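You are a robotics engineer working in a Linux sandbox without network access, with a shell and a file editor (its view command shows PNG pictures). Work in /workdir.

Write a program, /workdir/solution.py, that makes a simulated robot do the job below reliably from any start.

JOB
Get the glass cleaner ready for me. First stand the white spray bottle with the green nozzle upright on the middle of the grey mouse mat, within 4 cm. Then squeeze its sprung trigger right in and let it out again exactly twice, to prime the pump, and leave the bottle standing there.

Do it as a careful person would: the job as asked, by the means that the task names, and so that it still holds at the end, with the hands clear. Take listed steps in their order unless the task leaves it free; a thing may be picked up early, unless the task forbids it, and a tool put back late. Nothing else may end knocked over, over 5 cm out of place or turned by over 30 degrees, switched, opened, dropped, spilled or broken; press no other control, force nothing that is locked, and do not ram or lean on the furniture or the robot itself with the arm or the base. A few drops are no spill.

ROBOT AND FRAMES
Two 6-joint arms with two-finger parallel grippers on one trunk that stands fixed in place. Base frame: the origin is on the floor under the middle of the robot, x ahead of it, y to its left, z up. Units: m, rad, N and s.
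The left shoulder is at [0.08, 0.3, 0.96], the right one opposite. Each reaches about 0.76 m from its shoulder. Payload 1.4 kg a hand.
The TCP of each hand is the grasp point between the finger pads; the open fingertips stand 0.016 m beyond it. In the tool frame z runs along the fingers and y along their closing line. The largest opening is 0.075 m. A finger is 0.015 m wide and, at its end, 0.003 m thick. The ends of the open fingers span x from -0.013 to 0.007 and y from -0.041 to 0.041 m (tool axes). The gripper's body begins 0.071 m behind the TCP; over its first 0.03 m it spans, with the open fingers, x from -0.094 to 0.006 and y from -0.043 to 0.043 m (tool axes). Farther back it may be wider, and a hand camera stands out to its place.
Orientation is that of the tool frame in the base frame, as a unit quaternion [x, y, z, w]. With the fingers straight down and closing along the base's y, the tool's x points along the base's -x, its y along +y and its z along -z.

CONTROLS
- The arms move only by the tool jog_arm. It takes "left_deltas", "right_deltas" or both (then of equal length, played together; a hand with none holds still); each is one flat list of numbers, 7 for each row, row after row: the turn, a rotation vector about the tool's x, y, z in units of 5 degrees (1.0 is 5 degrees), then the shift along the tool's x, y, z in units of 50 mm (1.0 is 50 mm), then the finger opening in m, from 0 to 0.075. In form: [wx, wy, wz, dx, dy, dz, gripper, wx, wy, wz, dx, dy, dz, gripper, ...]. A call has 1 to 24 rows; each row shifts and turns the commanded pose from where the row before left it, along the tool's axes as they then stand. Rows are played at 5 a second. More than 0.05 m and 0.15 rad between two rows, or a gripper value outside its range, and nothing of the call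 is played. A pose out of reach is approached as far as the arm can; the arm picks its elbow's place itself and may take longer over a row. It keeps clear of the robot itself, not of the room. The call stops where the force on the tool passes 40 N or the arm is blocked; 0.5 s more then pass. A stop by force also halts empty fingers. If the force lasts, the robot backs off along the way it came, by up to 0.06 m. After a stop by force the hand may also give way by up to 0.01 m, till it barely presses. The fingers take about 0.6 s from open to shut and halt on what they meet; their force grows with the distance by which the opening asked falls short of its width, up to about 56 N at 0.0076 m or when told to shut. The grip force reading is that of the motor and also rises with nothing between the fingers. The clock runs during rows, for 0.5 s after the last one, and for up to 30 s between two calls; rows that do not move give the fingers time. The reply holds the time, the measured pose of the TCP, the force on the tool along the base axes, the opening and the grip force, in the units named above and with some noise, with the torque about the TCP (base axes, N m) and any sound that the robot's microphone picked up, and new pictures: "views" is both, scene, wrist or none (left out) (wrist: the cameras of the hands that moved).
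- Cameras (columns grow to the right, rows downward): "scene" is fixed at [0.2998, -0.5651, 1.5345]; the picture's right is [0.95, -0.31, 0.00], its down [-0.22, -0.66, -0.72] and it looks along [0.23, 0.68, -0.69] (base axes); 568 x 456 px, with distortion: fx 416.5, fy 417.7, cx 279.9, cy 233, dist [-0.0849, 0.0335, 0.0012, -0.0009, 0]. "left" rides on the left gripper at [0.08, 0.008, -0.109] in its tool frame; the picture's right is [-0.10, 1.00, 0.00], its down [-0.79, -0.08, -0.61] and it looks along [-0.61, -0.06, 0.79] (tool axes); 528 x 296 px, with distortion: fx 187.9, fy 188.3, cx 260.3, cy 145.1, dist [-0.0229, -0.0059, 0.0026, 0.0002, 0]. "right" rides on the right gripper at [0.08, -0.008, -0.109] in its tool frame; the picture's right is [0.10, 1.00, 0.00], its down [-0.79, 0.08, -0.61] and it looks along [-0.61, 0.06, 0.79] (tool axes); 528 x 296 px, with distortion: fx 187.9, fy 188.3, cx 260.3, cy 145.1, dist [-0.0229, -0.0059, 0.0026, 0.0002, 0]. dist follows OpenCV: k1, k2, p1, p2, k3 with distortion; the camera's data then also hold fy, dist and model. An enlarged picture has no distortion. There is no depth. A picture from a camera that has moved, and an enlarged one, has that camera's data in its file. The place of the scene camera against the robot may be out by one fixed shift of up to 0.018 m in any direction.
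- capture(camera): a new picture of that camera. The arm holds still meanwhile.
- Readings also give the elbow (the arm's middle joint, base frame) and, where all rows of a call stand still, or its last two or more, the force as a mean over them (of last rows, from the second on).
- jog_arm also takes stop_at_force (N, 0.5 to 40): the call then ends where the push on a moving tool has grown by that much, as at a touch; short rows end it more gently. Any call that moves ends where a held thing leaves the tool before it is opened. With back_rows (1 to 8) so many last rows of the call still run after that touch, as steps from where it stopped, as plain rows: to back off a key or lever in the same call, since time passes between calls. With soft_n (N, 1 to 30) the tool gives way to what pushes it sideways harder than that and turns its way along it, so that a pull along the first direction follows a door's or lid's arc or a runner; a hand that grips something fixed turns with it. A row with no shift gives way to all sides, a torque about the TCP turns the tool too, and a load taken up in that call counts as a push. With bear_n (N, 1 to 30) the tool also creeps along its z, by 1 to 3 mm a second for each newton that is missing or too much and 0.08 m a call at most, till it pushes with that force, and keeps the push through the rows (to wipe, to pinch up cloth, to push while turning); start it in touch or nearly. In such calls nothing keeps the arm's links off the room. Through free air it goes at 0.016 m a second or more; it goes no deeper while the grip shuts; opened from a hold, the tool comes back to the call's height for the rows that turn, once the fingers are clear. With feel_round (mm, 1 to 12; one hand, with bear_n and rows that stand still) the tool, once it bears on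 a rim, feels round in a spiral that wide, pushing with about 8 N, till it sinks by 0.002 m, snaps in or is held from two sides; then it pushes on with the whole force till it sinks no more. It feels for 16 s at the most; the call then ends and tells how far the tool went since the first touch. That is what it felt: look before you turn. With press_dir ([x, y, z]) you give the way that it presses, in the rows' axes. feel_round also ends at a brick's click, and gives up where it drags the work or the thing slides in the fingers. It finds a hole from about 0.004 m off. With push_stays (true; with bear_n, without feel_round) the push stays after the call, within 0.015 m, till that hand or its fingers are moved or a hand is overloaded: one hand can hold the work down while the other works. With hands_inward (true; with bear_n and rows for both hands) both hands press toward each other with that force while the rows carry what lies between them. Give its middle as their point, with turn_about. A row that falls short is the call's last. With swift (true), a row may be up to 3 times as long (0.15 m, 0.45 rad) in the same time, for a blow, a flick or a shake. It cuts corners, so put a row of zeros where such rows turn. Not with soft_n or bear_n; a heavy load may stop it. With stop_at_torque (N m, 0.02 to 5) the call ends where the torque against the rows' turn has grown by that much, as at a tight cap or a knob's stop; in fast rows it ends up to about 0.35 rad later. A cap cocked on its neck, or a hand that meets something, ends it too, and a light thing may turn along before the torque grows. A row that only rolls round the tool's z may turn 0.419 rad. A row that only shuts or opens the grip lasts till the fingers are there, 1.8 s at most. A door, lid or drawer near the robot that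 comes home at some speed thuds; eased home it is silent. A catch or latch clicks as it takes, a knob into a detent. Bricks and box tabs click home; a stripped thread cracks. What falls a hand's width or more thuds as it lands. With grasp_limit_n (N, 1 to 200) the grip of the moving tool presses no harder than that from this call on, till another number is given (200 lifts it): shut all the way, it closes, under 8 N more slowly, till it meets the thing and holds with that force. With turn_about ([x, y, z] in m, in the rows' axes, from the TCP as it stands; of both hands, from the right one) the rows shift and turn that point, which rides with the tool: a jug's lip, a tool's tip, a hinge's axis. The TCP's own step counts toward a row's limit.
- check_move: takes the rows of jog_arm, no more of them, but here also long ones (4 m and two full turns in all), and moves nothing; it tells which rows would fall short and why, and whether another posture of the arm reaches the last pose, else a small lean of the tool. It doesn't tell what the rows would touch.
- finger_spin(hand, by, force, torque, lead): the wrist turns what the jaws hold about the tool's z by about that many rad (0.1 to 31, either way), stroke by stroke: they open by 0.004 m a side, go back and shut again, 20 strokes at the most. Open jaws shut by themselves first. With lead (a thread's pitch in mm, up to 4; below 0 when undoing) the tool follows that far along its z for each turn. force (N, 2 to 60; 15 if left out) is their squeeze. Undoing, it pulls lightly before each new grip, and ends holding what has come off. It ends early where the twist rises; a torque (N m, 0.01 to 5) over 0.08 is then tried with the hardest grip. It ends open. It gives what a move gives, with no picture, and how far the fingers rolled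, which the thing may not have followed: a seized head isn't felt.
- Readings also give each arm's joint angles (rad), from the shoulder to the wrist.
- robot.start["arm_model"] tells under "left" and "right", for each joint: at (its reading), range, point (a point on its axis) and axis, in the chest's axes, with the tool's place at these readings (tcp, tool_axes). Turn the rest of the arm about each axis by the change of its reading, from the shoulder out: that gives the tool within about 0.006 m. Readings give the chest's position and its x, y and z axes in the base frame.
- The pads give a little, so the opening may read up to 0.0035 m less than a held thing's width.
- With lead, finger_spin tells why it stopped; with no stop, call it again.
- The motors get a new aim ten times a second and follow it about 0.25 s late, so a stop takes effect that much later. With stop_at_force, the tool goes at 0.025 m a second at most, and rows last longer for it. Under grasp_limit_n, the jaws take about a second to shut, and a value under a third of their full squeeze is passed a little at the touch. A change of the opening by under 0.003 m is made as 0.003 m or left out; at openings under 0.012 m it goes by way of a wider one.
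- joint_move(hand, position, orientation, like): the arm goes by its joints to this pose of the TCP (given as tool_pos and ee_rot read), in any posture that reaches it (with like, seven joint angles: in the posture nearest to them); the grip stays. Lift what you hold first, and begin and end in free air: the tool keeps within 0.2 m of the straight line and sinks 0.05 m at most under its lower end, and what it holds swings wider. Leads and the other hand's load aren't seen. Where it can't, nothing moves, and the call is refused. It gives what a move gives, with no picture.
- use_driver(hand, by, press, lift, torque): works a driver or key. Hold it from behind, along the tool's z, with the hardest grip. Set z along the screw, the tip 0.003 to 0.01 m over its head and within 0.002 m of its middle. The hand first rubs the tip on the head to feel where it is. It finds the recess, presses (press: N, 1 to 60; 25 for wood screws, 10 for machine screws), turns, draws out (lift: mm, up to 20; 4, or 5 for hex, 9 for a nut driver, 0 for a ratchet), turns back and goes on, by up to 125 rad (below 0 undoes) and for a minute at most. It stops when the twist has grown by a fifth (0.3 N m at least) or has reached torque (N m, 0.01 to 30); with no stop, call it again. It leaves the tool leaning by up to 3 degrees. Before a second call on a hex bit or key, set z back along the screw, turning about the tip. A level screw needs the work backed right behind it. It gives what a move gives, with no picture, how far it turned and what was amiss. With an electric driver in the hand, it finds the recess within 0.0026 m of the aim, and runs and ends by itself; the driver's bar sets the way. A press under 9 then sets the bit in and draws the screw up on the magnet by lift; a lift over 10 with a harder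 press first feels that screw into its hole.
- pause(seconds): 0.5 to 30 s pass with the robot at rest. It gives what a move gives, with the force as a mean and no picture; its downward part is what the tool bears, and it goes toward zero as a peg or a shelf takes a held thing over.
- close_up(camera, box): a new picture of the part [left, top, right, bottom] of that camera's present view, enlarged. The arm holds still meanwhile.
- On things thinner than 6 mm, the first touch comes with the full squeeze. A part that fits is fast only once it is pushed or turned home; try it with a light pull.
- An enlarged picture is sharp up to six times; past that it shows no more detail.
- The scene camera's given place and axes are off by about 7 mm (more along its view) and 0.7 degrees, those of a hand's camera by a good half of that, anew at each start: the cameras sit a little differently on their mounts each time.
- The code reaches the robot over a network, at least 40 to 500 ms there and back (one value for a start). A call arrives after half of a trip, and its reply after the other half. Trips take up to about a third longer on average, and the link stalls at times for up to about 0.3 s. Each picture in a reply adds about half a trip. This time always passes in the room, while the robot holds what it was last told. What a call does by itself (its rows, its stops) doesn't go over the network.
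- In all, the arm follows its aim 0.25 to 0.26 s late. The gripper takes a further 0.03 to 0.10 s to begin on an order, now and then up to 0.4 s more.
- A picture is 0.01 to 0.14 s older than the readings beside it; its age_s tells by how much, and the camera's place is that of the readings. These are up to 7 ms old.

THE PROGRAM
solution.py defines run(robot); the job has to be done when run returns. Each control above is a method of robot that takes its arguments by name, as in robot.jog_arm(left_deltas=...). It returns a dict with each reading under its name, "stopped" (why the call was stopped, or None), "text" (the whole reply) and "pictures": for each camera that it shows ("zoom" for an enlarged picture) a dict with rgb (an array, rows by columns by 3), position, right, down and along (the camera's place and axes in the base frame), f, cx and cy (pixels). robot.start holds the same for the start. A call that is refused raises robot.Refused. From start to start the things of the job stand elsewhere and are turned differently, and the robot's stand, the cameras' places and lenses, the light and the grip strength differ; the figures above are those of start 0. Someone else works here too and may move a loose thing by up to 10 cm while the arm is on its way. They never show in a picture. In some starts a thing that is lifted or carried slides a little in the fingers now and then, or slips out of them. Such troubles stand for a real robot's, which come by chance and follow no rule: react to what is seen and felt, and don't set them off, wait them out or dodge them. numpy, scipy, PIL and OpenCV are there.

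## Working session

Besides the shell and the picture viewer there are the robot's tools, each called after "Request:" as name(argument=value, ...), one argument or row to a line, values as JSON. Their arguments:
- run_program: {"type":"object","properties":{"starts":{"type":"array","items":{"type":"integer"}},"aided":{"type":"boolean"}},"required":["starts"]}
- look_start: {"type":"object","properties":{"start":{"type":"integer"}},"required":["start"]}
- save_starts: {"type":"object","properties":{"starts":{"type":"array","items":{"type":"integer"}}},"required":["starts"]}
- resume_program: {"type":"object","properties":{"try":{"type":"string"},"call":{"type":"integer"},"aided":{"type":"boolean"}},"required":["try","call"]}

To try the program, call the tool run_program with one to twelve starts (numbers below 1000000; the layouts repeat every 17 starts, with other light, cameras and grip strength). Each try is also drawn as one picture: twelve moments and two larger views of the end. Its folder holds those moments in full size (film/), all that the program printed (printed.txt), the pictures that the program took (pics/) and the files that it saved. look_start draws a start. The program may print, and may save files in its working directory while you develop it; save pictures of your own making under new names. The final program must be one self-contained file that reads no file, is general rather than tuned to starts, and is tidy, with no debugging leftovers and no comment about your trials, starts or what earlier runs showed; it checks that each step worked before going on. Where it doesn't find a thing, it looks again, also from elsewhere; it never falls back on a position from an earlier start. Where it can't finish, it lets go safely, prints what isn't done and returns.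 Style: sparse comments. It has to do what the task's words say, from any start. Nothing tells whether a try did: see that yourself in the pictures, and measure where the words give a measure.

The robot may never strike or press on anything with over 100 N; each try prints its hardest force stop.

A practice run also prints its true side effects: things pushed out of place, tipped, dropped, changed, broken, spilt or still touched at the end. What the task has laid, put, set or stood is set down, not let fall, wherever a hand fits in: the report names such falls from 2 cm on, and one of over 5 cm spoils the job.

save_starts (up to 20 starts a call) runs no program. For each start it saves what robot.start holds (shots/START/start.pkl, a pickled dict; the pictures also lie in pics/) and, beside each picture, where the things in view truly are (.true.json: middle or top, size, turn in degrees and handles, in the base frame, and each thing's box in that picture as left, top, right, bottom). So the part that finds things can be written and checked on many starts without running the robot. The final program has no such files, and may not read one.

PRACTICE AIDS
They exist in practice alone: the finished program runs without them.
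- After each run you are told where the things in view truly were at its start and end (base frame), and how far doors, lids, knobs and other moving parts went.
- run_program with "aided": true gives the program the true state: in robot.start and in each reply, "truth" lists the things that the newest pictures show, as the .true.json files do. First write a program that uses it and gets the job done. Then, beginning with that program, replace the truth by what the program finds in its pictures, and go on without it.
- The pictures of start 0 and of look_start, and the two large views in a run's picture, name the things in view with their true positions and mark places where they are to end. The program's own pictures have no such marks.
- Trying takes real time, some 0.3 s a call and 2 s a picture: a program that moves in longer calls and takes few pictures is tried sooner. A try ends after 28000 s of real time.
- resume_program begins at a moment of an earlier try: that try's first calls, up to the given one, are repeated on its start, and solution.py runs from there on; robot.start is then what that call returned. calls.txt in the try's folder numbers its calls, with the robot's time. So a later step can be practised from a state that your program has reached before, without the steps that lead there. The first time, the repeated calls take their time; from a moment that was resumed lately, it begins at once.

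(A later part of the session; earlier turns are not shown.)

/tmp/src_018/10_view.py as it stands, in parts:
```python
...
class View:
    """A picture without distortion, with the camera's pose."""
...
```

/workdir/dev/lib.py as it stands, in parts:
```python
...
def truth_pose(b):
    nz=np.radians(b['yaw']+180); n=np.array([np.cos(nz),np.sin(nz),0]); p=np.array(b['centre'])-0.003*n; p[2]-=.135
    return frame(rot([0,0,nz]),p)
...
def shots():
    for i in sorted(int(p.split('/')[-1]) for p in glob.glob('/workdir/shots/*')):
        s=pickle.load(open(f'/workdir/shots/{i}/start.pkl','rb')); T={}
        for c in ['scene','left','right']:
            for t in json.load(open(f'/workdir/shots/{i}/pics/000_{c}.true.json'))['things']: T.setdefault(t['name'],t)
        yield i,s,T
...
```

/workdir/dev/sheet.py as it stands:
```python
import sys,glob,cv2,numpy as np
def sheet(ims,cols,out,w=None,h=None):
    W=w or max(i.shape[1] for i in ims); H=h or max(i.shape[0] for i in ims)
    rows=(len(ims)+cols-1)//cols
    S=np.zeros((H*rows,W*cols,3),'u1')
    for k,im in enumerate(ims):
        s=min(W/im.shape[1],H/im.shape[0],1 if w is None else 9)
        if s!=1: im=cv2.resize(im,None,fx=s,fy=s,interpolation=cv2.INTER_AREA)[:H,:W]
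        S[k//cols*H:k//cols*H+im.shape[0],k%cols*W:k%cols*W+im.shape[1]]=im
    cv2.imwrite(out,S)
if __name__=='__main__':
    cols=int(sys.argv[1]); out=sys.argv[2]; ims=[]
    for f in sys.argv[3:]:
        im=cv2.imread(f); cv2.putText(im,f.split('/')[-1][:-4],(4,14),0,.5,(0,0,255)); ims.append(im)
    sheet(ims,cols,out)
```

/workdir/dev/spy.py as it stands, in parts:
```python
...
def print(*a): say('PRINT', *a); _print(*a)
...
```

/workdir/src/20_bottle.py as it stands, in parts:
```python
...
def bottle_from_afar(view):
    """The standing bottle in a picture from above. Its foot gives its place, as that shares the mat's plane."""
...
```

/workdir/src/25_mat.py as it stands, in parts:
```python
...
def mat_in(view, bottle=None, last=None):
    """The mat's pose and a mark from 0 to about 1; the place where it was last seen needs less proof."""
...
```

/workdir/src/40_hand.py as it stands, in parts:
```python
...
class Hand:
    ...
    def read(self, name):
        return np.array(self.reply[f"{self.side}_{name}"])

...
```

```bash
cd /workdir && cat src/20_bottle.py src/30_fingers.py
```

```text
# ---------------------------------------------------------------- the bottle
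# Its frame: origin under the neck, x the way the nozzle points, z up. Profiles are in mm.

COLLAR = np.array([0, 0, 0.216])
SEARCH = 20
NOZZLE = [(45, 251.5), (57.8, 251.5), (57.8, 266.2), (45, 266.2)]
TRIGGER = [[(39.2, 199.6), (44.3, 200.3), (46.9, 219), (40.2, 220.7)],
           [(40.2, 220.7), (46.9, 219), (40.2, 246), (31.4, 244)]]
HEAD = [[(-14.8, 237.2), (12, 238.3), (44.5, 248.7), (43.3, 269.7), (-23.1, 266.2), (-31.1, 260.3), (-33.4, 254.3)],
        [(-14.8, 237.2), (-33.4, 254.3), (-39.7, 229.5), (-34.1, 224.9)]]
FLASK = [(207.4, 13.6, 13.6, 2), (188, 13.6, 13.6, 2), (175, 14.8, 14.7, 2.5), (158, 24.1, 20.5, 2.4),
         (140, 33.8, 21.3, 2.5), (120, 44.3, 26.1, 2.4), (100, 52.8, 29.1, 3), (5, 52.8, 29.1, 3)]
FAR_SPREAD = np.array([0.05, 0.05, 0.002, DEG, DEG, 1])
FOOT_SPREAD = np.array([0.03, 0.03, 0.02, 1.5 * DEG, 1.5 * DEG, 0.1])
NEAR_SPREAD = np.array([0.05, 0.05, 0.05, 4 * DEG, 4 * DEG, 1])
TRACK_SPREAD = np.array([0.005, 0.005, 0.005, 1.5 * DEG, 1.5 * DEG, 3 * DEG])
HELD_SPREAD = np.array([0.008, 0.008, 0.008, 5 * DEG, 5 * DEG, 8 * DEG])
SMALL_SLIDES = ((-4, 4), (-6, 6), (-4, 4), (-6, 6))
LARGE_SLIDES = ((-6, 2, 10), (0, 11, 22), (0, 9), (-24, -12, 0, 12, 24))


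class Solid:
    """A convex part; edges of weight 0 only hide what lies behind."""

    def __init__(self, points, teal=False, weight=1.0):
        hull = ConvexHull(points)
        self.points, self.teal, self.weight = points[hull.vertices], teal, weight
        self.planes = np.unique(hull.equations.round(6), axis=0)


def rings(*levels):
    """Rounded sections, each given as height, half length, half width and squareness."""
    t = np.arange(24) * np.pi / 12
    c, s = np.cos(t), np.sin(t)
    return MM * np.vstack([np.c_[np.c_[a * c, b * s] / (abs(c) ** n + abs(s) ** n)[:, None] ** (1 / n), np.full(24, h)]
                           for h, a, b, n in levels])


def slab(profile, half, bevel):
    profile = np.array(profile, float)
    along = unit(np.roll(profile, -1, 0) - profile)
    inner = profile + 1.4 * bevel * unit(along - np.roll(along, 1, 0))
    layers = [(profile, half - bevel), (profile, bevel - half), (inner, half), (inner, -half)]
    return MM * np.vstack([np.c_[p[:, 0], np.full(len(p), y), p[:, 1]] for p, y in layers])


BOTTLE = [
    Solid(rings((207.4, 16.5, 16.5, 2), (225.7, 16.5, 16.5, 2)), teal=True),
    Solid(rings((225.7, 10.5, 10.5, 2), (241, 10.5, 10.5, 2)), teal=True, weight=0.5),
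    Solid(slab(NOZZLE, 7.9, 0.6), teal=True),
    *(Solid(slab(profile, 6.8, 0.6), teal=True) for profile in TRIGGER),
    *(Solid(slab(profile, 11.6, 1), weight=0.6) for profile in HEAD),
    *(Solid(rings(*pair), weight=0.5) for pair in zip(FLASK[:-2], FLASK[1:])),
    Solid(rings(*FLASK[-2:]), weight=0),
]
WITH_FOOT = BOTTLE[:-1] + [Solid(rings(*FLASK[-2:]))]


def first_hit(parts, view, pose, pixels):
    """Index of the part seen at each pixel, or -1."""
    eye = apply(inverse(pose), view.eye)
    rays = (view.rays(pixels) @ pose[:3, :3]).astype(np.float32)
    nearest, index = np.full(rays.shape[:-1], np.inf), np.full(rays.shape[:-1], -1)
    for i, part in enumerate(parts):
        planes = part.planes.astype(np.float32)
        rate = rays @ planes[:, :3].T + np.float32(1e-9)
        t = -(planes[:, :3] @ eye + planes[:, 3]).astype(np.float32) / rate
        enter, leave = np.where(rate < 0, t, 0).max(-1), np.where(rate > 0, t, np.inf).min(-1)
        hit = (enter < leave) & (enter < nearest)
        nearest[hit], index[hit] = enter[hit], i
    return index


def teal_parts(parts):
    return np.array([part.teal for part in parts] + [False])


def silhouette(parts, view, pose):
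    """Model points on the visible outlines, with their normals, teal side and weight."""
    scale = view.scale(apply(pose, COLLAR))
    points, normals, owner = [], [], []
    for i, part in enumerate(parts):
        if not part.weight:
            continue
        pixels = view.project(apply(pose, part.points))
        ring = cv2.convexHull(pixels.astype(np.float32), returnPoints=False).ravel()
        ring = np.r_[ring, ring[0]]
        sides = np.diff(pixels[ring], axis=0)
        run = np.r_[0, np.cumsum(np.linalg.norm(sides, axis=1))]
        spacing = max(1.5, 1.6 * MM * scale)
        at = np.arange(spacing / 2, run[-1], spacing)
        k = np.searchsorted(run, at) - 1
        t = ((at - run[k]) / (run[k + 1] - run[k]))[:, None]
        points.append(part.points[ring[k]] * (1 - t) + part.points[ring[k + 1]] * t)
        normals.append(unit(sides[k])[:, ::-1] * [1, -1])
        owner.append(np.full(len(at), i))
    points, normals, owner = np.vstack(points), np.vstack(normals), np.concatenate(owner)
    pixels = view.project(apply(pose, points))
    inner, outer = first_hit(parts, view, pose, np.stack([pixels - s * scale * MM * normals for s in (0.5, -1.0)]))
    teal = teal_parts(parts)
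    teal_side = teal[inner].astype(int) - teal[outer]
    keep = (inner == owner) & ((teal_side != 0) | (outer < 0)) & view.shows(pixels)
    weight = np.array([part.weight for part in parts])[owner]
    return points[keep], normals[keep], teal_side[keep], weight[keep]


def head_patch(view, pose, margin=0):
    """A grid of pixels, about 2.5 mm apart, that covers the head."""
    collar = apply(pose, COLLAR)
    step = 2.5 * MM * view.scale(collar)
    ticks = np.arange(-30 - margin, 31 + margin) * step
    return view.project(collar) + np.stack(np.meshgrid(ticks, ticks), -1), step


def teal_overlap(view, pose):
    grid, _ = head_patch(view, pose)
    shown = view.shows(grid)
    model, seen = teal_parts(BOTTLE)[first_hit(BOTTLE, view, pose, grid)] * shown, sample(view.teal, grid) * shown
    return 2 * (model * seen).sum() / (model.sum() + seen.sum() + 5)


def refine_bottle(view, pose, prior, spread, parts, reaches=(6, 6, 4, 4, 2.5, 2.5, 1.5, 1.5)):
    """Fit the bottle to the picture; returns its pose and the share of its outline that fits."""
    scale = view.scale(apply(pose, COLLAR))
    reaches = [max(3, int(r * MM * scale)) for r in reaches]
    return fit_edges(view, lambda T: silhouette(parts, view, T), pose, prior, COLLAR, spread, reaches)


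def slid_onto_edges(view, pose, parts, span):
    """The pose, shifted across and along the line of sight by up to span to where its outline meets most edges."""
    collar = apply(pose, COLLAR)
    points, normals, _, weight = silhouette(parts, view, pose)
    if len(points) < 12:
        return pose
    middle, scale = view.project(collar), view.scale(collar)
    light = cv2.GaussianBlur(np.log(view.rgb.mean(-1) + 15), (0, 0), 0.8 * MM * scale)
    ticks = np.arange(-span, span + MM, 1.5 * MM) * scale
    shifts = np.stack(np.meshgrid(ticks, ticks), -1).reshape(-1, 1, 2)
    guesses = []
    for nearer in np.linspace(-span, span, 5):
        zoom = 1 + nearer / np.linalg.norm(collar - view.eye)
        pixels = middle + zoom * (view.project(apply(pose, points)) - middle) + shifts
        outside, inside = (sample(light, pixels + s * MM * scale * normals) for s in (1, -1))
        marks = np.tanh(5 * np.abs(outside - inside)) @ weight
        place = view.eye + view.rays(middle + shifts[marks.argmax(), 0]) * np.linalg.norm(collar - view.eye) / zoom
        guesses.append((marks.max(), shifted(pose, place - collar)))
    return max(guesses, key=lambda g: g[0])[1]


def track_bottle(view, prior, parts):
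    """The bottle within some 2 cm of where it is expected, and the share of its outline that fits."""
    plain = refine_bottle(view, prior, prior, TRACK_SPREAD, parts)
    slid = refine_bottle(view, slid_onto_edges(view, prior, parts, 0.02), prior, TRACK_SPREAD, parts)
    return slid if slid[1] > plain[1] + 0.04 else plain


def slid_bottle(view, pose, ahead, parts_at):
    """The bottle between fingers that point ahead, where it may have tipped, sunk, crept out and turned."""
    def fit(guess, *reaches):
        return refine_bottle(view, guess, guess, HELD_SPREAD, parts_at(guess), *reaches)

    def search(start, slides):
        neck, rough = apply(start, COLLAR - 0.02 * UP), []
        for tip, sink, creep, turn in product(*slides):
            R = rot(tip * DEG * np.cross(UP, ahead))
            guess = frame(R, neck - R @ neck + creep * MM * ahead) @ start
            rough.append(fit(guess @ frame(rot(turn * DEG * UP), -sink * MM * UP), (7, 5, 3, 2)))
        rough.sort(key=lambda f: -f[1])
        return max((fit(guess) for guess, _ in rough[:5]), key=lambda f: f[1])

    fits = [fit(pose), search(pose, SMALL_SLIDES)]
    if max(share for _, share in fits) < 0.65:
        fits.append(search(pose, LARGE_SLIDES))
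        fits.append(search(fits[-1][0], SMALL_SLIDES))
    return max(fits, key=lambda f: f[1])


def standing(foot, yaw):
    return frame(rot(yaw * UP), foot)


def match_head(view, collar, yaws, zooms):
    """Coarse guesses, best first, for a bottle whose collar is near a point."""
    teal = teal_parts(BOTTLE)
    grid, _ = head_patch(view, standing(collar - COLLAR, 0))
    wide, step = head_patch(view, standing(collar - COLLAR, 0), margin=SEARCH)
    middle = view.project(collar)
    blurred = cv2.GaussianBlur(view.teal, (0, 0), 0.5 * step)
    seen = [sample(blurred, middle + (wide - middle) * zoom) for zoom in zooms]
    guesses = []
    for yaw in yaws:
        model = teal[first_hit(BOTTLE, view, standing(collar - COLLAR, yaw), grid)].astype(np.float32)
        model = cv2.GaussianBlur(model, (0, 0), 0.6)
        for zoom, patch in zip(zooms, seen):
            _, mark, _, at = cv2.minMaxLoc(cv2.matchTemplate(patch, model, cv2.TM_CCORR_NORMED))
            ray = view.rays(middle + (np.array(at) - SEARCH) * step * zoom)
            guesses.append((mark, standing(view.eye + ray * np.linalg.norm(collar - view.eye) / zoom - COLLAR, yaw)))
    return sorted(guesses, key=lambda g: -g[0])


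def teal_blobs(view):
    """The thickest spot of each teal patch, with its radius, biggest first."""
    mask = (view.teal > 0.45).astype(np.uint8)
    count, labels = cv2.connectedComponents(mask)
    depth = cv2.distanceTransform(cv2.morphologyEx(mask, cv2.MORPH_CLOSE, np.ones((3, 3), np.uint8)), cv2.DIST_L2, 5)
    blobs = []
    for i in range(1, count):
        here = np.where(labels == i, depth, 0)
        blobs.append((np.argwhere(here > 0.95 * here.max())[0, ::-1].astype(float), float(here.max())))
    return sorted((b for b in blobs if b[1] > 1.8), key=lambda b: -b[1])


def likely_bottles(view, collars, zooms):
    """The best few coarse guesses that differ from each other."""
    yaws = np.arange(-180, 180, 15) * DEG
    guesses = sorted((g for c in collars for g in match_head(view, c, yaws, zooms)), key=lambda g: -g[0])
    picked = []
    for mark, pose in guesses:
        if mark > 0.75 * guesses[0][0] and len(picked) < 6 and all(
                abs(wrap(heading(pose[:, 0]) - heading(p[:, 0]))) > 20 * DEG or gap(pose, p) > 0.03 for p in picked):
            picked.append(pose)
    return picked


def best_bottle(view, guesses, spread):
    """The guess that fits best once refined, and its mark from 0 to 1."""
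    fits = [refine_bottle(view, pose, pose, spread, BOTTLE) for pose in guesses]
    fits = [(pose, (share + teal_overlap(view, pose)) / 2) for pose, share in fits]
    return max(fits, key=lambda fit: fit[1], default=(None, 0.0))


def at_height(view, ray, height):
    return view.eye + ray * (height - view.eye[2]) / min(ray[2], -0.02)


def bottle_from_afar(view):
    """The standing bottle in a picture from above. Its foot gives its place, as that shares the mat's plane."""
    collars = []
    for pixel, radius in teal_blobs(view):
        collar = at_height(view, view.rays(pixel), DESK + COLLAR[2])
        if 0.25 < collar[0] < 0.95 and abs(collar[1]) < 0.65 and 5 * MM < radius / view.scale(collar) < 22 * MM:
            collars.append(collar)
    pose, mark = best_bottle(view, likely_bottles(view, collars[:8], [1.0]), FAR_SPREAD)
    if pose is None:
        return None, 0.0
    pose, _ = refine_bottle(view, pose, pose, FOOT_SPREAD, WITH_FOOT, (8, 8, 6, 6, 4, 4, 3, 3))
    return standing(at_height(view, pose[:3, 3] - view.eye, MAT_TOP), heading(pose[:, 0])), mark


def bottle_from_near(view, expected):
    """The standing bottle in a picture of a hand's camera, at its expected place or elsewhere."""
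    collars = []
    for pixel, radius in teal_blobs(view)[:3]:
        ray = view.rays(pixel)
        collar = view.eye + ray * view.f[0] * 0.011 / radius / (ray @ view.pose[:3, 2])
        if abs(collar[2] - DESK - COLLAR[2]) < 0.15 and np.linalg.norm(collar - view.eye) < 0.8:
            collars.append(collar)
    nearby = match_head(view, apply(expected, COLLAR), [heading(expected[:, 0])], [0.9, 1.0, 1.1])
    guesses = [pose for _, pose in nearby] + likely_bottles(view, collars, 1.12 ** np.arange(-3, 7))
    return best_bottle(view, guesses, NEAR_SPREAD)


# ---------------------------------------------------------------- the fingers
# A finger's outline as its camera sees it, in the tool frame, with y counted from the inner face.

FINGER = MM * np.array([(6.5, 19.2, -42), (6.5, 11.7, -24), (6.5, 6.7, -12), (6.5, 4.1, 3), (6.5, 1.9, 14.8),
                        (4.6, 0, 16.4), (-4.9, 0, 16.6), (-10.4, 0, 12), (-25.2, 0, -8), (-37.7, 0, -28)])
FINGER_ROOT = MM * np.array([(6.5, 19, -68), (6.5, 0, -68), (-58, 0, -58)])
PALM = MM * np.array([(x, y, z) for x in (-94, 8) for y in (-43, 43) for z in (-100, -62)])


def finger_outlines(opening):
    return [(FINGER + [0, opening / 2, 0]) * [1, side, 1] for side in (1, -1)]


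def hand_solids(pose, opening):
    roots = [(FINGER_ROOT + [0, opening / 2, 0]) * [1, side, 1] for side in (1, -1)]
    shapes = [np.vstack(pair) for pair in zip(finger_outlines(opening), roots)] + [PALM]
    return [Solid(apply(pose, shape), weight=0) for shape in shapes]


def finger_edges(view, pose, opening):
    points, normals = [], []
    for chain, side in zip(finger_outlines(opening), (1, -1)):
        pixels = view.project(apply(pose, chain))
        for i, along in enumerate(np.diff(pixels, axis=0)):
            n = max(2, int(np.linalg.norm(along) / 3))
            points.append(np.linspace(chain[i], chain[i + 1], 2 * n + 1)[1::2])
            normals.append(np.tile(side * unit(along)[::-1] * [-1, 1], (n, 1)))
    points, normals = np.vstack(points), np.vstack(normals)
    keep = view.shows(view.project(apply(pose, points)))
    return points[keep], normals[keep], np.zeros(keep.sum()), np.ones(keep.sum())


def fingers_in(view, opening):
    """Where the fingers are in a view posed in the tool frame, and the share of their outline that fits."""
    def outline(pose):
        return finger_edges(view, pose, opening)

    tips = np.array([0, 0, 0.01])
    scale = view.scale(tips)
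    light = cv2.GaussianBlur(np.log(view.rgb[..., :2].mean(-1) + 15), (0, 0), 0.4 * MM * scale)
    ticks = np.arange(-18, 18.1, 0.75) * MM * scale
    shifts = np.stack(np.meshgrid(ticks, ticks), -1).reshape(-1, 1, 2)
    reaches = [max(3, int(r * MM * scale)) for r in (3, 2.5, 2, 1.5, 1, 1)]
    spread = np.array([0.006] * 3 + [0.4 * DEG] * 3)
    fits = []
    for farther in np.arange(-16, 17, 4) * MM:
        pose = frame(p=farther * unit(tips - view.eye))
        points, normals, _, _ = outline(pose)
        pixels = view.project(apply(pose, points)) + shifts
        outside, inside = (sample(light, pixels + s * MM * scale * normals) for s in (1, -1))
        shift = shifts[np.tanh(4 * (outside - inside)).mean(1).argmax(), 0]
        pose = shifted(pose, view.pose[:3, :2] @ shift / scale)
        fits.append(fit_edges(view, outline, pose, np.eye(4), view.eye, spread, reaches))
    return max(fits, key=lambda fit: fit[1])
```

```bash
cd /workdir && cat src/40_hand.py; cat build.sh; cat dev/lib.py; cat runs/048_start68/pics/000_scene.json; echo; cat start0/pics/000_scene.json
```

```text
# ---------------------------------------------------------------- the arms

WRIST = np.array([-0.044, 0, -0.167])
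UPPER_ARM, FOREARM, WRIST_LINK, SHOULDER = 0.264, 0.252, 0.074, 0.02
WEIGHT = 9.8
PART_WEIGHT = 3.0
STANDOFFS = (0.16, 0.145, 0.13, 0.115)
HAND_POINTS = np.array([(0, y, z) for y in (-0.04, 0, 0.04) for z in (0.016, -0.03, -0.08, -0.13, -0.18, -0.24)])


def level(yaw, pitch=0.0):
    """Fingers horizontal with the camera beneath; a positive pitch lowers the tips."""
    return rot([0, 0, yaw]) @ rot([0, np.pi / 2 + pitch, 0])


def drawn_back(pose, distance):
    return shifted(pose, -distance * unit(pose[:3, 2] * [1, 1, 0]))


def between(a, b, t):
    return frame(a[:3, :3] @ rot(t * rotvec(a[:3, :3].T @ b[:3, :3])), a[:3, 3] + t * (b[:3, 3] - a[:3, 3]))


def ease(t):
    return t * t * (3 - 2 * t)


def corner(a, b, opposite):
    """The angle between two sides of a triangle."""
    return np.arccos(np.clip((a * a + b * b - opposite * opposite) / (2 * a * b), -1, 1))


def zoom_on(robot, camera, view, point, radius):
    """An enlarged picture of what lies round a point."""
    half = np.clip(radius * view.scale(point), 25, view.size[1] / 2 - 1)
    middle = np.clip(view.project(point), half, view.size - half)
    return robot.close_up(camera=camera, box=np.r_[middle - half, middle + half].tolist())["pictures"]["zoom"]


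class Hand:
    """One arm. Its poses are the readings, corrected by the lean that its camera has shown."""

    def __init__(self, robot, side):
        self.robot, self.side, self.sign = robot, side, 1 if side == "left" else -1
        self.reply, self.opening, self.lean = robot.start, OPEN, np.zeros(2)
        joints = np.array(robot.start["arm_model"][side]["point"]) + robot.start["chest position"]
        self.base = np.r_[joints[0, :2], joints[1, 2]]
        self.aim = self.pose
        self.lens = robot.start["pictures"][side]
        self.mount = inverse(self.pose) @ camera_pose(self.lens)
        self.calibrated = False
        self.misses = []

    def read(self, name):
        return np.array(self.reply[f"{self.side}_{name}"])

    @property
    def pose(self):
        return self.leaned(frame(Rotation.from_quat(self.read("ee_rot")).as_matrix(), self.read("tool_pos")), 1)

    @property
    def width(self):
        return float(self.read("grip_width"))

    @property
    def holds(self):
        return 0.022 < self.width < 0.039

    def hinge(self, pose):
        """The common direction of the shoulder's, elbow's and wrist's axes."""
        return unit(np.cross(UP, apply(pose, WRIST) - self.base))

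    def leaned(self, pose, sign):
        pitch, roll = sign * self.lean
        return frame(rot(pitch * self.hinge(pose)) @ pose[:3, :3] @ rot([0, 0, roll]), pose[:3, 3])

    def braced(self, pose, load):
        """Where to aim so that the soft joints hold a level pose under a load."""
        hinge = self.hinge(pose)
        out = np.cross(hinge, UP)
        shoulder, wrist = self.base + SHOULDER * out, apply(pose, WRIST) - WRIST_LINK * out
        span = np.linalg.norm(wrist - shoulder)
        elbow = shoulder + rot(-corner(UPPER_ARM, span, FOREARM) * hinge) @ (wrist - shoulder) * UPPER_ARM / span
        aim = pose
        for joint, stiffness in ((wrist, 10), (elbow, 80), (shoulder, 80)):
            R = rot(-hinge * load * ((pose[:3, 3] - joint) @ out) / stiffness)
            aim = frame(R, joint - R @ joint) @ aim
        return aim

    def strains(self, pose):
        """How near a pose takes the wrist's pitch, the wrist's yaw and the elbow to their limits; 1 is out of reach."""
        wrist = apply(pose, WRIST) - self.base
        bend = abs(wrap(heading(pose[:, 2]) - heading(wrist)))
        rise = np.arctan2(pose[2, 2], np.hypot(*pose[:2, 2]) * max(np.cos(bend), 0.1))
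        out, up = np.hypot(*wrist[:2]) - SHOULDER - WRIST_LINK * np.cos(rise), wrist[2] - WRIST_LINK * np.sin(rise)
        span = np.hypot(out, up)
        droop = corner(FOREARM, span, UPPER_ARM) - np.arctan2(up, out)
        return (droop + rise - 0.7) / 0.55, bend / (80 * DEG), max((span - 0.385) / 0.12, (0.2 - span) / 0.09)

    def strain(self, pose):
        return max(self.strains(pose))

    def cocked(self, pose):
        """How near an aim takes the wrist's pitch to its very stop, which lies at 1."""
        return self.strains(self.leaned(pose, -1))[0] / 1.075

    def reaches(self, pose):
        return self.strain(pose) < 1 and self.strain(drawn_back(pose, 0.1)) < 1.08

    def effort(self, pose):
        """How awkward it is to reach a grip; directions that have failed count extra."""
        strain = max(self.strain(pose), self.strain(drawn_back(pose, STANDOFFS[-1])))
        way = heading(pose[:, 2])
        failures = sum(abs(wrap(way - miss)) < 15 * DEG for miss in self.misses)
        return np.inf if strain >= 1 else strain ** 2 + 3 * strain ** 8 + 0.3 * (way / (60 * DEG)) ** 4 + 1.5 * failures

    def play(self, poses, openings=None):
        """Move the aim by the steps between the poses."""
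        read = [self.leaned(pose, -1) for pose in poses]
        steps = [inverse(a) @ b for a, b in zip(read, read[1:])]
        openings = [self.opening] * len(steps) if openings is None else openings
        rows = [[*rotvec(s[:3, :3]) / (5 * DEG), *s[:3, 3] / 0.05, w] for s, w in zip(steps, openings)]
        offset = self.aim @ inverse(poses[0])
        for i in range(0, len(rows), 24):
            self.reply = self.robot.jog_arm(**{f"{self.side}_deltas": np.ravel(rows[i:i + 24]).tolist()})
            stopped = self.reply["stopped"]
            short = next((text for name, text in self.reply.items() if "out of reach" in name), None)
            if stopped or short:
                self.aim = self.pose if stopped else offset @ poses[i + int(re.search(r"\d+", short)[0]) - 1]
                self.opening = min(openings[i:i + 24])
                raise Trouble(f"the {self.side} arm did not get through: {stopped or short}")
        self.aim, self.opening = offset @ poses[-1], openings[-1]

    def go(self, path, speed):
        """Go along path(0..1), easing in and out."""
        poses = [path(t) for t in np.linspace(0, 1, 21)]
        steps = [inverse(a) @ b for a, b in zip(poses, poses[1:])]
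        pace = max(max(np.linalg.norm(s[:3, 3]), 0.3 * np.linalg.norm(rotvec(s[:3, :3]))) for s in steps)
        self.play([path(t) for t in ease(np.linspace(0, 1, int(150 * pace / speed) + 3))])

    def move(self, goal, speed):
        start = self.pose
        self.go(lambda t: between(start, goal, t), speed)

    def advance(self, goal, speed):
        """Line up, then end with a straight run ahead, so that the joints' friction always lags the same way."""
        start = self.pose
        run_up = drawn_back(goal, max((goal - start)[:3, 3] @ goal[:3, 2] - 0.02, 0.025))
        self.go(lambda t: between(start, run_up, 2 * t) if t < 0.5 else between(run_up, goal, 2 * t - 1), speed)

    def glide(self, point):
        """Go slowly to a point, keeping the heading; near the shoulder the tips go down to spare the wrist."""
        goals = [frame(level(heading(self.pose[:, 2]), pitch * DEG), point) for pitch in (-4, 2, 8, 14, 20)]
        self.move(min(goals, key=lambda goal: max(self.cocked(goal), 0.8)), 0.05)

    def aim_at(self, aim):
        """Move the aim to a pose, as far as the wrist can pitch up."""
        start = self.aim
        part = max(t for t in np.linspace(0, 1, 11) if t == 0 or self.cocked(between(start, aim, t)) < 0.97)
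        self.go(lambda t: between(start, aim, part * t), 0.08)

    def hop(self, goal, lift):
        """Lift the held bottle, carry it and lower it in one call, as a call may not end with joints sagging so far."""
        start, rows = self.pose, np.arange(1, 25)
        pace = np.interp(rows, [3, 7, 16, 20], [0, 1, 1, 0])
        way = np.cumsum(pace) / pace.sum()
        heights = np.interp(rows, [0, 4, 18, 23], [0, lift, lift, 0])
        loads = np.interp(rows, [0, 3, 19, 24], [PART_WEIGHT, WEIGHT, WEIGHT, PART_WEIGHT])
        aims = [self.braced(shifted(between(start, goal, t), height * UP), load)
                for t, height, load in zip(way, heights, loads)]
        if max(map(self.cocked, aims)) > 1:
            self.misses.append(heading(start[:, 2]))
            raise Trouble("the wrist cannot carry the bottle in this grip")
        self.aim_at(self.braced(start, PART_WEIGHT))
        self.play([self.aim] + aims)

    def grip(self, *openings):
        self.play([self.pose] * (len(openings) + 1), openings)

    def swing(self, start, goal, dip, hop):
        """A path that turns about the arm's base, drawn in by dip and raised by hop on the way."""
        ends = []
        for pose in (start, goal):
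            wrist = apply(pose, WRIST) - self.base
            ends.append((heading(wrist), frame(rot([0, 0, -heading(wrist)]) @ pose[:3, :3],
                                               [np.hypot(*wrist[:2]), 0, wrist[2]])))

        def path(t):
            bulge = np.sin(np.pi * t)
            local = between(ends[0][1], ends[1][1], ease(t) if dip or hop else t)
            turn = ends[0][0] + (ease(t) if dip or hop else t) * (ends[1][0] - ends[0][0])
            local = shifted(local, [-dip * bulge, 0, hop * bulge])
            return frame(rot([0, 0, turn]), self.base) @ local @ frame(p=-WRIST)
        return path

    def travel(self, goal, bottle=None):
        """Go to a pose by the plainest way that keeps clear of the bottle."""
        start, ticks = self.pose, np.linspace(0, 1, 25)

        def room(pose):
            if bottle is None:
                return 1.0
            aside = np.linalg.norm((apply(pose, HAND_POINTS) - apply(bottle, COLLAR))[:, :2], axis=1).min()
            return max(aside, pose[2, 3] - DESK - 0.30)

        needed = min(room(start), room(goal), 0.14) - 0.01
        limit = max(self.strain(start), self.strain(goal), 0.95) + 0.02
        paths = [self.swing(start, goal, dip, hop) for hop in (0, 0.3) for dip in (0, 0.04, 0.08, 0.12, 0.16)]
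        faults = [max(max(10 * (needed - room(p)), self.strain(p) - limit, 0) for p in map(path, ticks)) for path in paths]
        if min(faults) > 0.3:
            raise Trouble(f"the {self.side} arm has no free way")
        self.go(paths[int(np.argmin(faults))], 0.2)

    def park(self, bottle, yaw):
        R = level(self.sign * yaw)
        goal = frame(R, self.base + [0, 0, 0.08] + 0.38 * R[:, 2])
        if np.linalg.norm(goal[:3, 3] - self.pose[:3, 3]) > 0.02:
            self.travel(goal, bottle)

    def look_round(self, bottle, yaw):
        """A view of the desk from this hand's side of it, turned inward by yaw."""
        self.calibrate()
        turned = frame(rot(-self.sign * yaw * UP), self.base)
        self.travel(turned @ frame(level(0, 60 * DEG), [0.21, 0, 0.3]) @ frame(p=-WRIST), bottle)
        return View(self.robot.capture(camera=self.side)["pictures"][self.side], self.pose @ self.mount)

    def calibrate(self):
        """Find how the camera really sits, from its view of the open fingers."""
        if not self.calibrated:
            picture = zoom_on(self.robot, self.side, View(self.lens, self.mount), np.array([-0.008, 0, -0.005]), 0.075)
            fingers, share = fingers_in(View(picture, self.mount), self.width)
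            if share > 0.75:
                self.mount, self.calibrated = inverse(fingers) @ self.mount, True

    def look(self, bottle, doubt=0.0):
        pose = self.pose @ self.mount
        return View(zoom_on(self.robot, self.side, View(self.lens, pose), apply(bottle, COLLAR), 0.085 + doubt), pose)

    def parts_at(self, bottle):
        return BOTTLE + hand_solids(inverse(bottle) @ self.pose, self.width)

    def track(self, view, bottle):
        """The bottle near where it is expected, or None."""
        seen, share = track_bottle(view, bottle, self.parts_at(bottle))
        as_expected = np.linalg.norm(apply(seen, COLLAR) - apply(bottle, COLLAR)) < 0.008
        return seen if share > (0.5 if as_expected else 0.55) else None

    def check_hold(self, held):
        """The bottle's pose in the hand, after any slide."""
        if not self.holds:
            raise Trouble("the fingers do not hold the neck")
        bottle = self.pose @ held
        for needed in (0.56, 0.53, 0.5):
            seen, share = slid_bottle(self.look(bottle), bottle, unit(self.pose[:3, 2] * [1, 1, 0]), self.parts_at)
            if share > needed:
                return inverse(self.pose) @ seen
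        return held

    def locate(self, bottle, doubt=0.0):
        """Look at the standing bottle, expected within doubt of a pose. Its upright also gives the hand's lean."""
        view = self.look(bottle, doubt)
        seen = None if doubt else self.track(view, bottle)
        if seen is None:
            seen, mark = bottle_from_near(view, bottle)
            if mark < 0.55:
                raise Trouble(f"the {self.side} camera does not see the bottle")
        pose, tilt = self.pose, np.cross(seen[:3, 2], UP)
        if np.linalg.norm(tilt) > np.sin(12 * DEG):
            raise Trouble("the bottle does not look upright")
        axes = np.c_[self.hinge(pose), pose[:3, 2]][:2]
        self.lean = self.lean + np.linalg.solve(axes.T @ axes + 0.5 * np.eye(2), axes.T @ tilt[:2])
        seen = self.pose @ inverse(pose) @ seen
        return standing(apply(seen, COLLAR) - COLLAR, heading(seen[:, 0]))


#!/bin/sh
cd /workdir; cat src/*.py > solution.py; [ "$1" = spy ] && cat dev/spy.py >> solution.py; python3 -c "import ast;ast.parse(open('solution.py').read())"
import glob,pickle,json,time,sys
exec(''.join(open(f).read() for f in sorted(glob.glob('/workdir/src/*.py'))))
from sheet import sheet
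np.set_printoptions(precision=3,suppress=True,linewidth=170)
def truth_pose(b):
    nz=np.radians(b['yaw']+180); n=np.array([np.cos(nz),np.sin(nz),0]); p=np.array(b['centre'])-0.003*n; p[2]-=.135
    return frame(rot([0,0,nz]),p)
def draw(view,pose,parts=None,half=None,out=340,flip=False):
    im=np.clip(255*(view.rgb/255)**.8,0,255).astype('u1')[...,::-1].copy()
    if pose is None: return cv2.resize(im,(out,out))
    c=apply(pose,COLLAR); half=half or 0.075*view.scale(c); m=view.project(c); k=out/(2*half)
    A=np.array([[k,0,out/2-k*m[0]],[0,k,out/2-k*m[1]]]); im=cv2.warpAffine(im,A,(out,out),flags=cv2.INTER_CUBIC)
    P,N,S,W=silhouette(parts or BOTTLE,view,pose)
    for p,s in zip(view.project(apply(pose,P)),S):
        q=(p-m)*k+out/2; cv2.circle(im,(int(q[0]*16),int(q[1]*16)),12,(0,0,255) if s else (255,0,255),-1,cv2.LINE_AA,4)
    return im[::-1,::-1].copy() if flip else im
def logs(tag):
    for f in sorted(glob.glob('/workdir/runs/005_*/log.pkl')):
        d=pickle.load(open(f,'rb'))
        for e in d['log']:
            if e['tag']==tag: yield f.split('/')[3][9:],e,d
def shots():
    for i in sorted(int(p.split('/')[-1]) for p in glob.glob('/workdir/shots/*')):
        s=pickle.load(open(f'/workdir/shots/{i}/start.pkl','rb')); T={}
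        for c in ['scene','left','right']:
            for t in json.load(open(f'/workdir/shots/{i}/pics/000_{c}.true.json'))['things']: T.setdefault(t['name'],t)
        yield i,s,T
def perr(pose,true):
    return np.r_[(apply(pose,COLLAR)-apply(true,COLLAR))*1000,np.degrees(rotvec(pose[:3,:3]@true[:3,:3].T))]
{"position": [0.2746, -1.0281, 2.1484], "right": [0.9761, -0.2171, 0.0], "down": [-0.1605, -0.7214, -0.6736], "along": [0.1463, 0.6576, -0.7391], "f": 560.9, "cx": 279.9, "cy": 233.0, "fy": 562.6, "dist": [-0.0849, 0.0335, 0.0012, -0.0009, 0], "model": "radial", "age_s": 0.096}
{"position": [0.2998, -0.5651, 1.5345], "right": [0.9492, -0.3146, 0.0], "down": [-0.2181, -0.6582, -0.7206], "along": [0.2267, 0.684, -0.6934], "f": 416.5, "cx": 279.9, "cy": 233.0, "fy": 417.7, "dist": [-0.0849, 0.0335, 0.0012, -0.0009, 0], "model": "radial", "age_s": 0.032}
```

View /workdir/runs/048_start68/pics/005_scene.png

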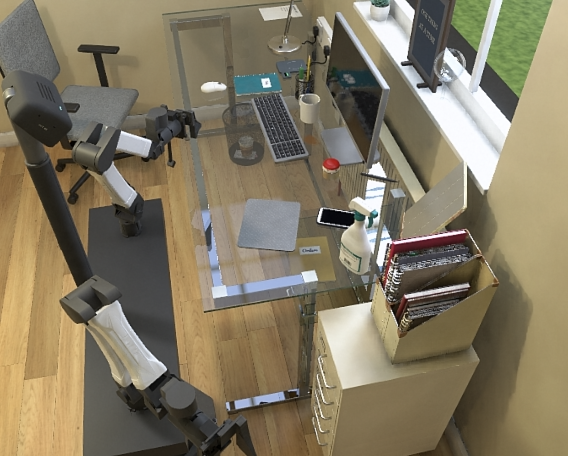

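```bash
cd /workdir && cat dev/spy.py; grep -E "^plan|PRINT|  way|true" runs/048_start51/spy.txt | awk '!s[$0]++' | cut -c1-120 | uniq -f1 | head -70
```

```text
# ======== development only
import pickle, traceback
np.set_printoptions(precision=1, suppress=True, linewidth=200)
LOG = []; TRUTH = {}; _F = []
def say(*a):
    _F.append(' '.join(str(x) for x in a))
class Spy:
    def __init__(s, robot): s.r = robot; s.start = robot.start; s.Refused = robot.Refused; s.n = 0; s.note(robot.start)
    def note(s, r):
        for t in r.get('truth') or []: TRUTH[t['name']] = t
    def __getattr__(s, name):
        def call(**kw):
            r = getattr(s.r, name)(**kw); s.note(r); s.n += 1
            if name == 'jog_arm':
                h = 'left' if 'left_deltas' in kw else 'right'; d = np.reshape(kw[h + '_deltas'], (-1, 7))
                say(f"#{s.n} t{r['clock']:.0f} {h[0]} n{len(d)}", 'p', np.array(r[h + '_tool_pos']) * 1000, 'F', np.array(r[h + '_wrist_force']),
                    f"w{1000 * r[h + '_grip_width']:.1f}/{1000 * d[-1, 6]:.0f} f{r[h + '_finger_force']:.0f}", {k: v for k, v in kw.items() if 'deltas' not in k and k != 'press_dir'} or '', r['stopped'] or '',
                    r['text'][r['text'].lower().find('sound'):][:60] if 'sound' in r['text'].lower() else '')
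            elif r.get('pictures'):
                m = [t for k, t in TRUTH.items() if 'mat' in k]; b = TRUTH.get('spray bottle'); g = TRUTH.get('spray bottle trigger')
                if b and r.get('truth'): say(f'#{s.n}   true', np.array(b['centre']) * 1000, 'yaw', (b['yaw'] + 360) % 360 - 180, 'tilt', b.get('tilt'), 'trig', g and g.get('now'), 'mat', m and np.array(m[0].get('centre', m[0].get('top')))[:2] * 1000)
            LOG.append(dict(n=s.n, name=name, kw=kw, r=r))
            return r
        return call
def _wrap(owner, name, show):
    f = owner[name] if isinstance(owner, dict) else getattr(owner, name)
    def g(*a, **k):
        r = f(*a, **k); show(r, *a, **k); return r
    owner.__setitem__(name, g) if isinstance(owner, dict) else setattr(owner, name, g)
def _pose(T): return 'None' if T is None else f'{T[:3, 3] * 1000} {np.degrees(heading(T[:, 0])):.0f}'
def _rel(h, B):
    D = inverse(B) @ h.pose; z = unit(D[:3, 2] * [1, 1, 0]); return f'hand {np.array([-D[:3, 3] @ z, np.cross(z, D[:3, 3])[2], D[2, 3]]) * 1000} yaw {np.degrees(heading(D[:, 2])):.1f} pitch {-np.degrees(D[2, 2]):.1f} roll {np.degrees(D[2, 1]):.1f}'
_H = [None]
_wrap(Hand, 'locate', lambda r, h, *a, **k: say('  locate', _pose(r), _rel(h, r), 'lean', np.degrees(h.lean)))
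_wrap(Hand, 'look', lambda v, h, *a, **k: (LOG[-1].update(pose=v.pose, hand=h.pose, w=h.width, bottle=a[0]), _H.__setitem__(0, h)))
_wrap(globals(), 'track_bottle', lambda r, v, b, p: (say(f'  track {r[1]:.2f}', _rel(_H[0], r[0])), LOG.append(dict(name='track', prior=b, fit=r, a=()))))
_wrap(globals(), 'fingers_in', lambda r, *a: say(f'  fingers {r[1]:.2f}', r[0][:3, 3] * 1000))
_wrap(globals(), 'bottle_from_near', lambda r, v, e: say(f'  near {r[1]:.2f}'))
_wrap(globals(), 'bottle_from_afar', lambda r, v: say(f'  afar {r[1]:.2f}', _pose(r[0])))
_wrap(globals(), 'mat_in', lambda r, v, *a: say(f'  mat {r[1]:.2f}', _pose(r[0])))
_wrap(Job, 'carry_plan', lambda r, j, *a: say('plan', r[0].side, 'grip %.0f turn %.0f' % (np.degrees(r[1]), np.degrees(r[2])), 'from', _pose(j.bottle)))
_wrap(Job, 'way_left', lambda r, j: say('  way', r * 1000))
_wrap(globals(), 'slid_bottle', lambda r, v, b, *a: (say(f'  slid {r[1]:.2f}', _rel(_H[0], r[0])), LOG.append(dict(name='track', prior=b, fit=r, a=()))))
_wrap(Hand, 'check_hold', lambda r, h, b: say('  held foot', (h.pose @ r)[:3, 3] * 1000, 'tilt', np.degrees((h.pose @ r)[:2, 2]), 'off', (h.aim - h.pose)[:3, 3] * 1000))
_hop = Hand.hop
def _hop2(h, goal, lift):
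    seen = []; c = Hand.cocked
    Hand.cocked = lambda s, p: (seen.append(c(s, p)), seen[-1])[1]
    try: _hop(h, goal, lift)
    finally: Hand.cocked = c; say('  hop cocked %.2f' % max(seen[:24]))
Hand.hop = _hop2
_glide = Hand.glide
def _glide2(h, p):
    _glide(h, p); say('  glide to', p * 1000, 'pitch %.0f' % -np.degrees(h.pose[2, 2]))
    if SEE: h.robot.capture(camera='scene')
Hand.glide = _glide2
SEE = False
_print = print
def print(*a): say('PRINT', *a); _print(*a)
_run = run
def run(robot):
    try: _run(Spy(robot))
    except Exception: say(traceback.format_exc()); print(traceback.format_exc()[-120:])
    open('spy.txt', 'w').write('\n'.join(_F) + '\n')
    pickle.dump(LOG, open('log.pkl', 'wb'))
#3   true [736.  59. 935.] yaw -63.0 tilt 0 trig -0.0 mat [511. 288.]
plan left grip 70 turn 20 from [721.9  71.4 803. ] -63
#4   true [736.  59. 935.] yaw -63.0 tilt 0 trig -0.0 mat [511. 288.]
  way [-221.6  228.7   -0. ]
plan left grip 70 turn 20 from [728.8  60.5 824.6] -63
#16   true [736.  59. 935.] yaw -62.0 tilt 0 trig -0.0 mat [511. 288.]
#19   true [515. 297. 941.] yaw -69.0 tilt 10 trig -0.0 mat [511. 288.]
#21   true [508. 299. 940.] yaw -69.0 tilt 6 trig -0.0 mat [511. 288.]
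#22   true [507. 299. 940.] yaw -69.0 tilt 6 trig -0.0 mat [511. 288.]
  way [ 31.  -11.9  -0. ]
#27   true [494. 302. 938.] yaw -75.0 tilt 0 trig -0.0 mat [511. 288.]
plan left grip 50 turn 50 from [482.5 315.9 803. ] -75
#29   true [494. 302. 938.] yaw -75.0 tilt 0 trig -0.0 mat [511. 288.]
  way [ 17.9 -14.9  -0. ]
plan left grip 50 turn 50 from [488.4 298.6 825.8] -74
#40   true [495. 300. 939.] yaw -68.0 tilt 2 trig -0.0 mat [511. 288.]
#43   true [518. 290. 941.] yaw -14.0 tilt 6 trig -0.0 mat [511. 288.]
#45   true [515. 289. 940.] yaw -14.0 tilt 5 trig -0.0 mat [511. 288.]
  way [ -2.7 -14.5  -0. ]
#51   true [504. 285. 938.] yaw -16.0 tilt 0 trig -0.0 mat [511. 288.]
plan right grip 85 turn -30 from [489.9 300.1 803. ] -14
#52   true [504. 285. 938.] yaw -16.0 tilt 0 trig -0.0 mat [511. 288.]
  way [10.6  0.9 -0. ]
plan right grip 85 turn -20 from [492.2 292.3 819.6] -17
#64   true [505. 285. 938.] yaw -16.0 tilt 0 trig -0.0 mat [511. 288.]
#67   true [507. 275. 941.] yaw -54.0 tilt 13 trig -0.0 mat [511. 288.]
#69   true [489. 256. 939.] yaw -55.0 tilt 2 trig -0.0 mat [511. 288.]
  way [20.9 20.3 -0. ]
#76   true [484. 254. 938.] yaw -59.0 tilt 0 trig -0.0 mat [511. 288.]
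plan right grip 100 turn 0 from [472.9 268.1 803. ] -59
#79   true [484. 254. 938.] yaw -59.0 tilt 0 trig -0.0 mat [511. 288.]
#85   true [484. 254. 938.] yaw -58.0 tilt 0 trig -0.0 mat [511. 288.]
  way [27.1 33.8 -0. ]
plan right grip 99 turn 0 from [476.2 258.6 818.2] -59
#88   true [484. 254. 938.] yaw -58.0 tilt 0 trig -0.0 mat [511. 288.]
#91   true [511. 289. 940.] yaw -58.0 tilt 4 trig -0.0 mat [511. 288.]
#93   true [509. 285. 939.] yaw -58.0 tilt 2 trig -0.0 mat [511. 288.]
  way [  0.2 -10.7  -0. ]
#100   true [505. 283. 938.] yaw -58.0 tilt 0 trig -0.0 mat [511. 288.]
#109   true [506. 283. 938.] yaw -58.0 tilt 0 trig -0.0 mat [511. 288.]
  way [ 6.6  5.  -0. ]
#114   true [506. 281. 938.] yaw -60.0 tilt 0 trig -0.0 mat [511. 288.]
#120   true [507. 282. 938.] yaw -60.0 tilt 0 trig -0.0 mat [511. 288.]
#124   true [505. 281. 938.] yaw -61.0 tilt 0 trig -0.0 mat [511. 288.]
PRINT Done: the bottle stands on the middle of the mat and its pump is primed.
```

```bash
cd /workdir && cat > dev/t_bias.py <<'E'
exec(open('/workdir/dev/lib.py').read())
for i,s,T in shots():
    v=View(s['pictures']['scene'])
    b,m=bottle_from_afar(v)
    nm=[k for k in T if 'bottle' in k or 'spray' in k]
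    mk=[k for k in T if 'mat' in k]
    if b is None or not nm: print(i,'none',list(T)[:4]); continue
    t=truth_pose(T[nm[0]])
    mat,mm=mat_in(v,b)
    e=(b-t)[:2,3]*1000
    em=(mat[:2,3]-np.array(T[mk[0]]['centre'][:2]))*1000 if mk else None
    print(i,v.eye.round(2),'%.2f'%m,e.round(0),'%.2f'%mm,em.round(0) if mk else None)
E
cd dev && python3 t_bias.py
```

```text
0 [ 0.3  -0.57  1.53] 0.88 [-3.  9.] 0.93 [-1. 19.]
1 [0.66 1.36 1.73] 0.86 [ 9. 36.] 0.85 [ 2. 31.]
2 [ 0.21 -0.46  1.53] 0.78 [-13. -14.] 0.94 [ -6. -20.]
3 [0.8  0.55 1.43] 0.95 [ 4. 19.] 0.94 [ 5. 14.]
4 [ 0.1  -0.6   1.89] 0.85 [ 2. 15.] 0.98 [-2. 16.]
5 [ 0.2  -0.36  1.66] 0.86 [ 8. -9.] 0.96 [  8. -12.]
6 [ 0.17 -0.63  1.39] 0.86 [ 1. -6.] 0.85 [8. 6.]
7 [ 0.48 -0.51  1.6 ] 0.76 [-16.   5.] 0.96 [-11.   6.]
8 [ 0.14 -0.38  1.61] 0.84 [ -2. -14.] 0.94 [ -1. -14.]
9 [ 0.12 -0.29  1.59] 0.87 [10. -9.] 0.96 [13. -7.]
10 [ 0.92 -0.5   1.45] 0.88 [-6. -6.] 0.86 [-7. -3.]
11 [ 0.2  -0.35  1.6 ] 0.88 [  3. -17.] 0.94 [  6. -17.]
12 [ 0.18 -0.4   1.57] 0.88 [ -5. -28.] 0.95 [ -2. -28.]
13 [ 0.71 -0.62  1.48] 0.84 [-16.  -2.] 0.94 [-18.  -2.]
14 [0.96 0.46 1.58] 0.89 [-2.  1.] 0.95 [-4.  1.]
15 [ 0.16 -0.46  1.49] 0.81 [-20.  -0.] 0.79 [-19.  -9.]
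16 [-0.03 -0.6   1.84] 0.75 [-15.   9.] 0.95 [-11.  11.]
17 [ 0.28 -0.41  1.67] 0.80 [-24.  12.] 0.76 [-21.  12.]
18 [ 0.17 -0.41  1.59] 0.77 [-10.   5.] 0.98 [-8.  4.]
19 [0.13 0.54 1.9 ] 0.89 [ 13. -11.] 0.77 [12. -7.]
20 [0.97 0.62 1.79] 0.88 [ 0. 15.] 0.96 [ 0. 13.]
21 [ 0.27 -0.86  1.72] 0.84 [-14. -28.] 0.85 [-14. -43.]
22 [0.88 0.58 1.42] 0.85 [-10. -22.] 0.99 [ -9. -11.]
23 [ 0.09 -0.34  1.62] 0.91 [-12.   2.] 0.93 [-18.   4.]
24 [ 0.29 -0.7   1.87] 0.78 [-20.   6.] 0.96 [-15.   8.]
25 [0.87 0.45 1.61] 0.85 [-7. 15.] 0.80 [-4. 13.]
26 [ 0.88 -0.48  1.44] 0.89 [ 9. 10.] 0.89 [ 7. 13.]
27 [0.75 0.59 1.49] 0.87 [-7. 30.] 0.94 [-8. 18.]
28 [ 0.21 -0.68  1.83] 0.81 [15.  6.] 0.99 [18. 10.]
29 [0.86 0.56 1.39] 0.91 [13.  5.] 0.97 [13. 10.]
30 [0.66 1.05 1.58] 0.85 [28. 20.] 0.76 [22.  2.]
31 [0.8  0.71 1.93] 0.86 [ 14. -33.] 0.88 [ 11. -28.]
32 [ 0.14 -0.42  1.51] 0.84 [-2. 12.] 0.86 [-4. 11.]
33 [ 0.13 -0.45  1.55] 0.87 [-9. 10.] 0.97 [-4. 14.]
34 [ 0.99 -0.44  1.52] 0.82 [ -1. -18.] 0.94 [ -3. -11.]
35 [ 0.18 -0.47  1.56] 0.83 [-0.  6.] 0.99 [-3. 11.]
36 [ 0.49 -0.53  1.55] 0.78 [-16.  -7.] 0.92 [-11.  -5.]
37 [ 0.67 -0.61  1.42] 0.87 [ 5. -7.] 0.98 [ 6. -7.]
38 [ 0.31 -0.58  1.51] 0.84 [  7. -14.] 0.97 [ 13. -12.]
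39 [ 0.29 -0.48  1.6 ] 0.85 [-7. -5.] 0.98 [-6. -2.]
40 [ 0.24 -0.45  1.62] 0.82 [11. -1.] 0.73 [18. -5.]
41 [ 0.8  -0.59  1.42] 0.84 [ 1. 11.] 0.97 [-4. 18.]
42 [0.85 0.44 1.63] 0.85 [1. 6.] 0.89 [5. 4.]
43 [ 0.14 -0.28  1.61] 0.87 [  9. -10.] 0.95 [  8. -10.]
44 [-0.27 -0.83  2.03] 0.80 [16. 25.] 0.97 [18. 32.]
45 [-0.01 -0.67  1.71] 0.87 [ 1. 10.] 0.80 [ 3. 19.]
46 [ 0.12 -0.39  1.53] 0.88 [ -8. -14.] 0.95 [ -3. -17.]
47 [ 0.15 -0.98  2.17] 0.72 [12. 20.] 0.97 [12. 25.]
48 [0.85 0.56 1.56] 0.85 [ 7. -0.] 0.94 [11. -8.]
49 [1.08 0.39 1.39] 0.92 [21.  8.] 0.80 [25. -4.]
50 [ 0.57 -0.82  1.81] 0.85 [ -8. -27.] 0.93 [ -8. -29.]
51 [ 0.11 -0.76  1.78] 0.85 [-13.  10.] 0.89 [-11.  12.]
52 [ 0.31 -0.73  1.86] 0.87 [10.  3.] 0.97 [8. 5.]
53 [0.89 0.91 1.53] 0.92 [ 5. 17.] 0.97 [ 7. 19.]
54 [ 0.76 -0.8   1.73] 0.86 [4. 6.] 1.00 [ 3. 12.]
55 [1.09 0.25 1.47] 0.86 [15.  9.] 0.80 [15.  1.]
56 [ 0.08 -0.63  1.87] 0.82 [ 2. -4.] 0.92 [6. 1.]
500 [ 0.01 -0.53  1.88] 0.68 [10. 15.] 0.96 [13. 18.]
501 [ 0.07 -0.42  1.53] 0.86 [25. 10.] 0.96 [22.  8.]
502 [ 0.67 -0.94  1.56] 0.89 [-22.  11.] 0.86 [-24.  15.]
503 [ 0.25 -0.43  1.6 ] 0.77 [-10.  11.] 0.97 [-8. 10.]
504 [ 0.13 -0.97  2.1 ] 0.79 [  3. -27.] 0.96 [  8. -27.]
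505 [ 0.2  -0.64  1.86] 0.82 [ -2. -23.] 0.97 [ -2. -25.]
506 [ 0.63 -0.63  1.48] 0.83 [-4. -9.] 0.95 [ -6. -14.]
507 [1.01 0.78 1.79] 0.92 [15.  2.] 0.99 [13. -0.]
508 [ 0.1 -0.5  1.9] 0.77 [ -4. -18.] 0.96 [ -1. -18.]
509 [0.95 0.82 1.7 ] 0.92 [  6. -18.] 0.91 [  3. -13.]
510 [ 0.35 -0.65  1.44] 0.88 [ -5. -25.] 0.80 [ -6. -38.]
511 [0.78 1.31 1.78] 0.88 [ 1. 18.] 0.87 [ 0. 18.]
512 [ 0.77 -0.52  1.5 ] 0.85 [-5.  3.] 0.94 [-4.  1.]
513 [1.04 0.21 1.5 ] 0.89 [25. -1.] 0.96 [23. -4.]
514 [ 0.22 -0.39  1.63] 0.85 [ 4. 12.] 0.95 [ 6. 16.]
515 [1.04 0.25 1.54] 0.89 [-7.  7.] 0.99 [-10.   4.]
516 [ 0.21 -0.38  1.66] 0.81 [16. -2.] 0.95 [17. -4.]
517 [ 0.76 -0.8   1.76] 0.87 [ -1. -16.] 0.96 [ -2. -15.]
518 [ 0.21 -0.47  1.58] 0.81 [-6. 12.] 0.95 [-5. 10.]
519 [ 0.98 -0.65  1.75] 0.80 [ -0. -22.] 0.86 [  5. -37.]
```

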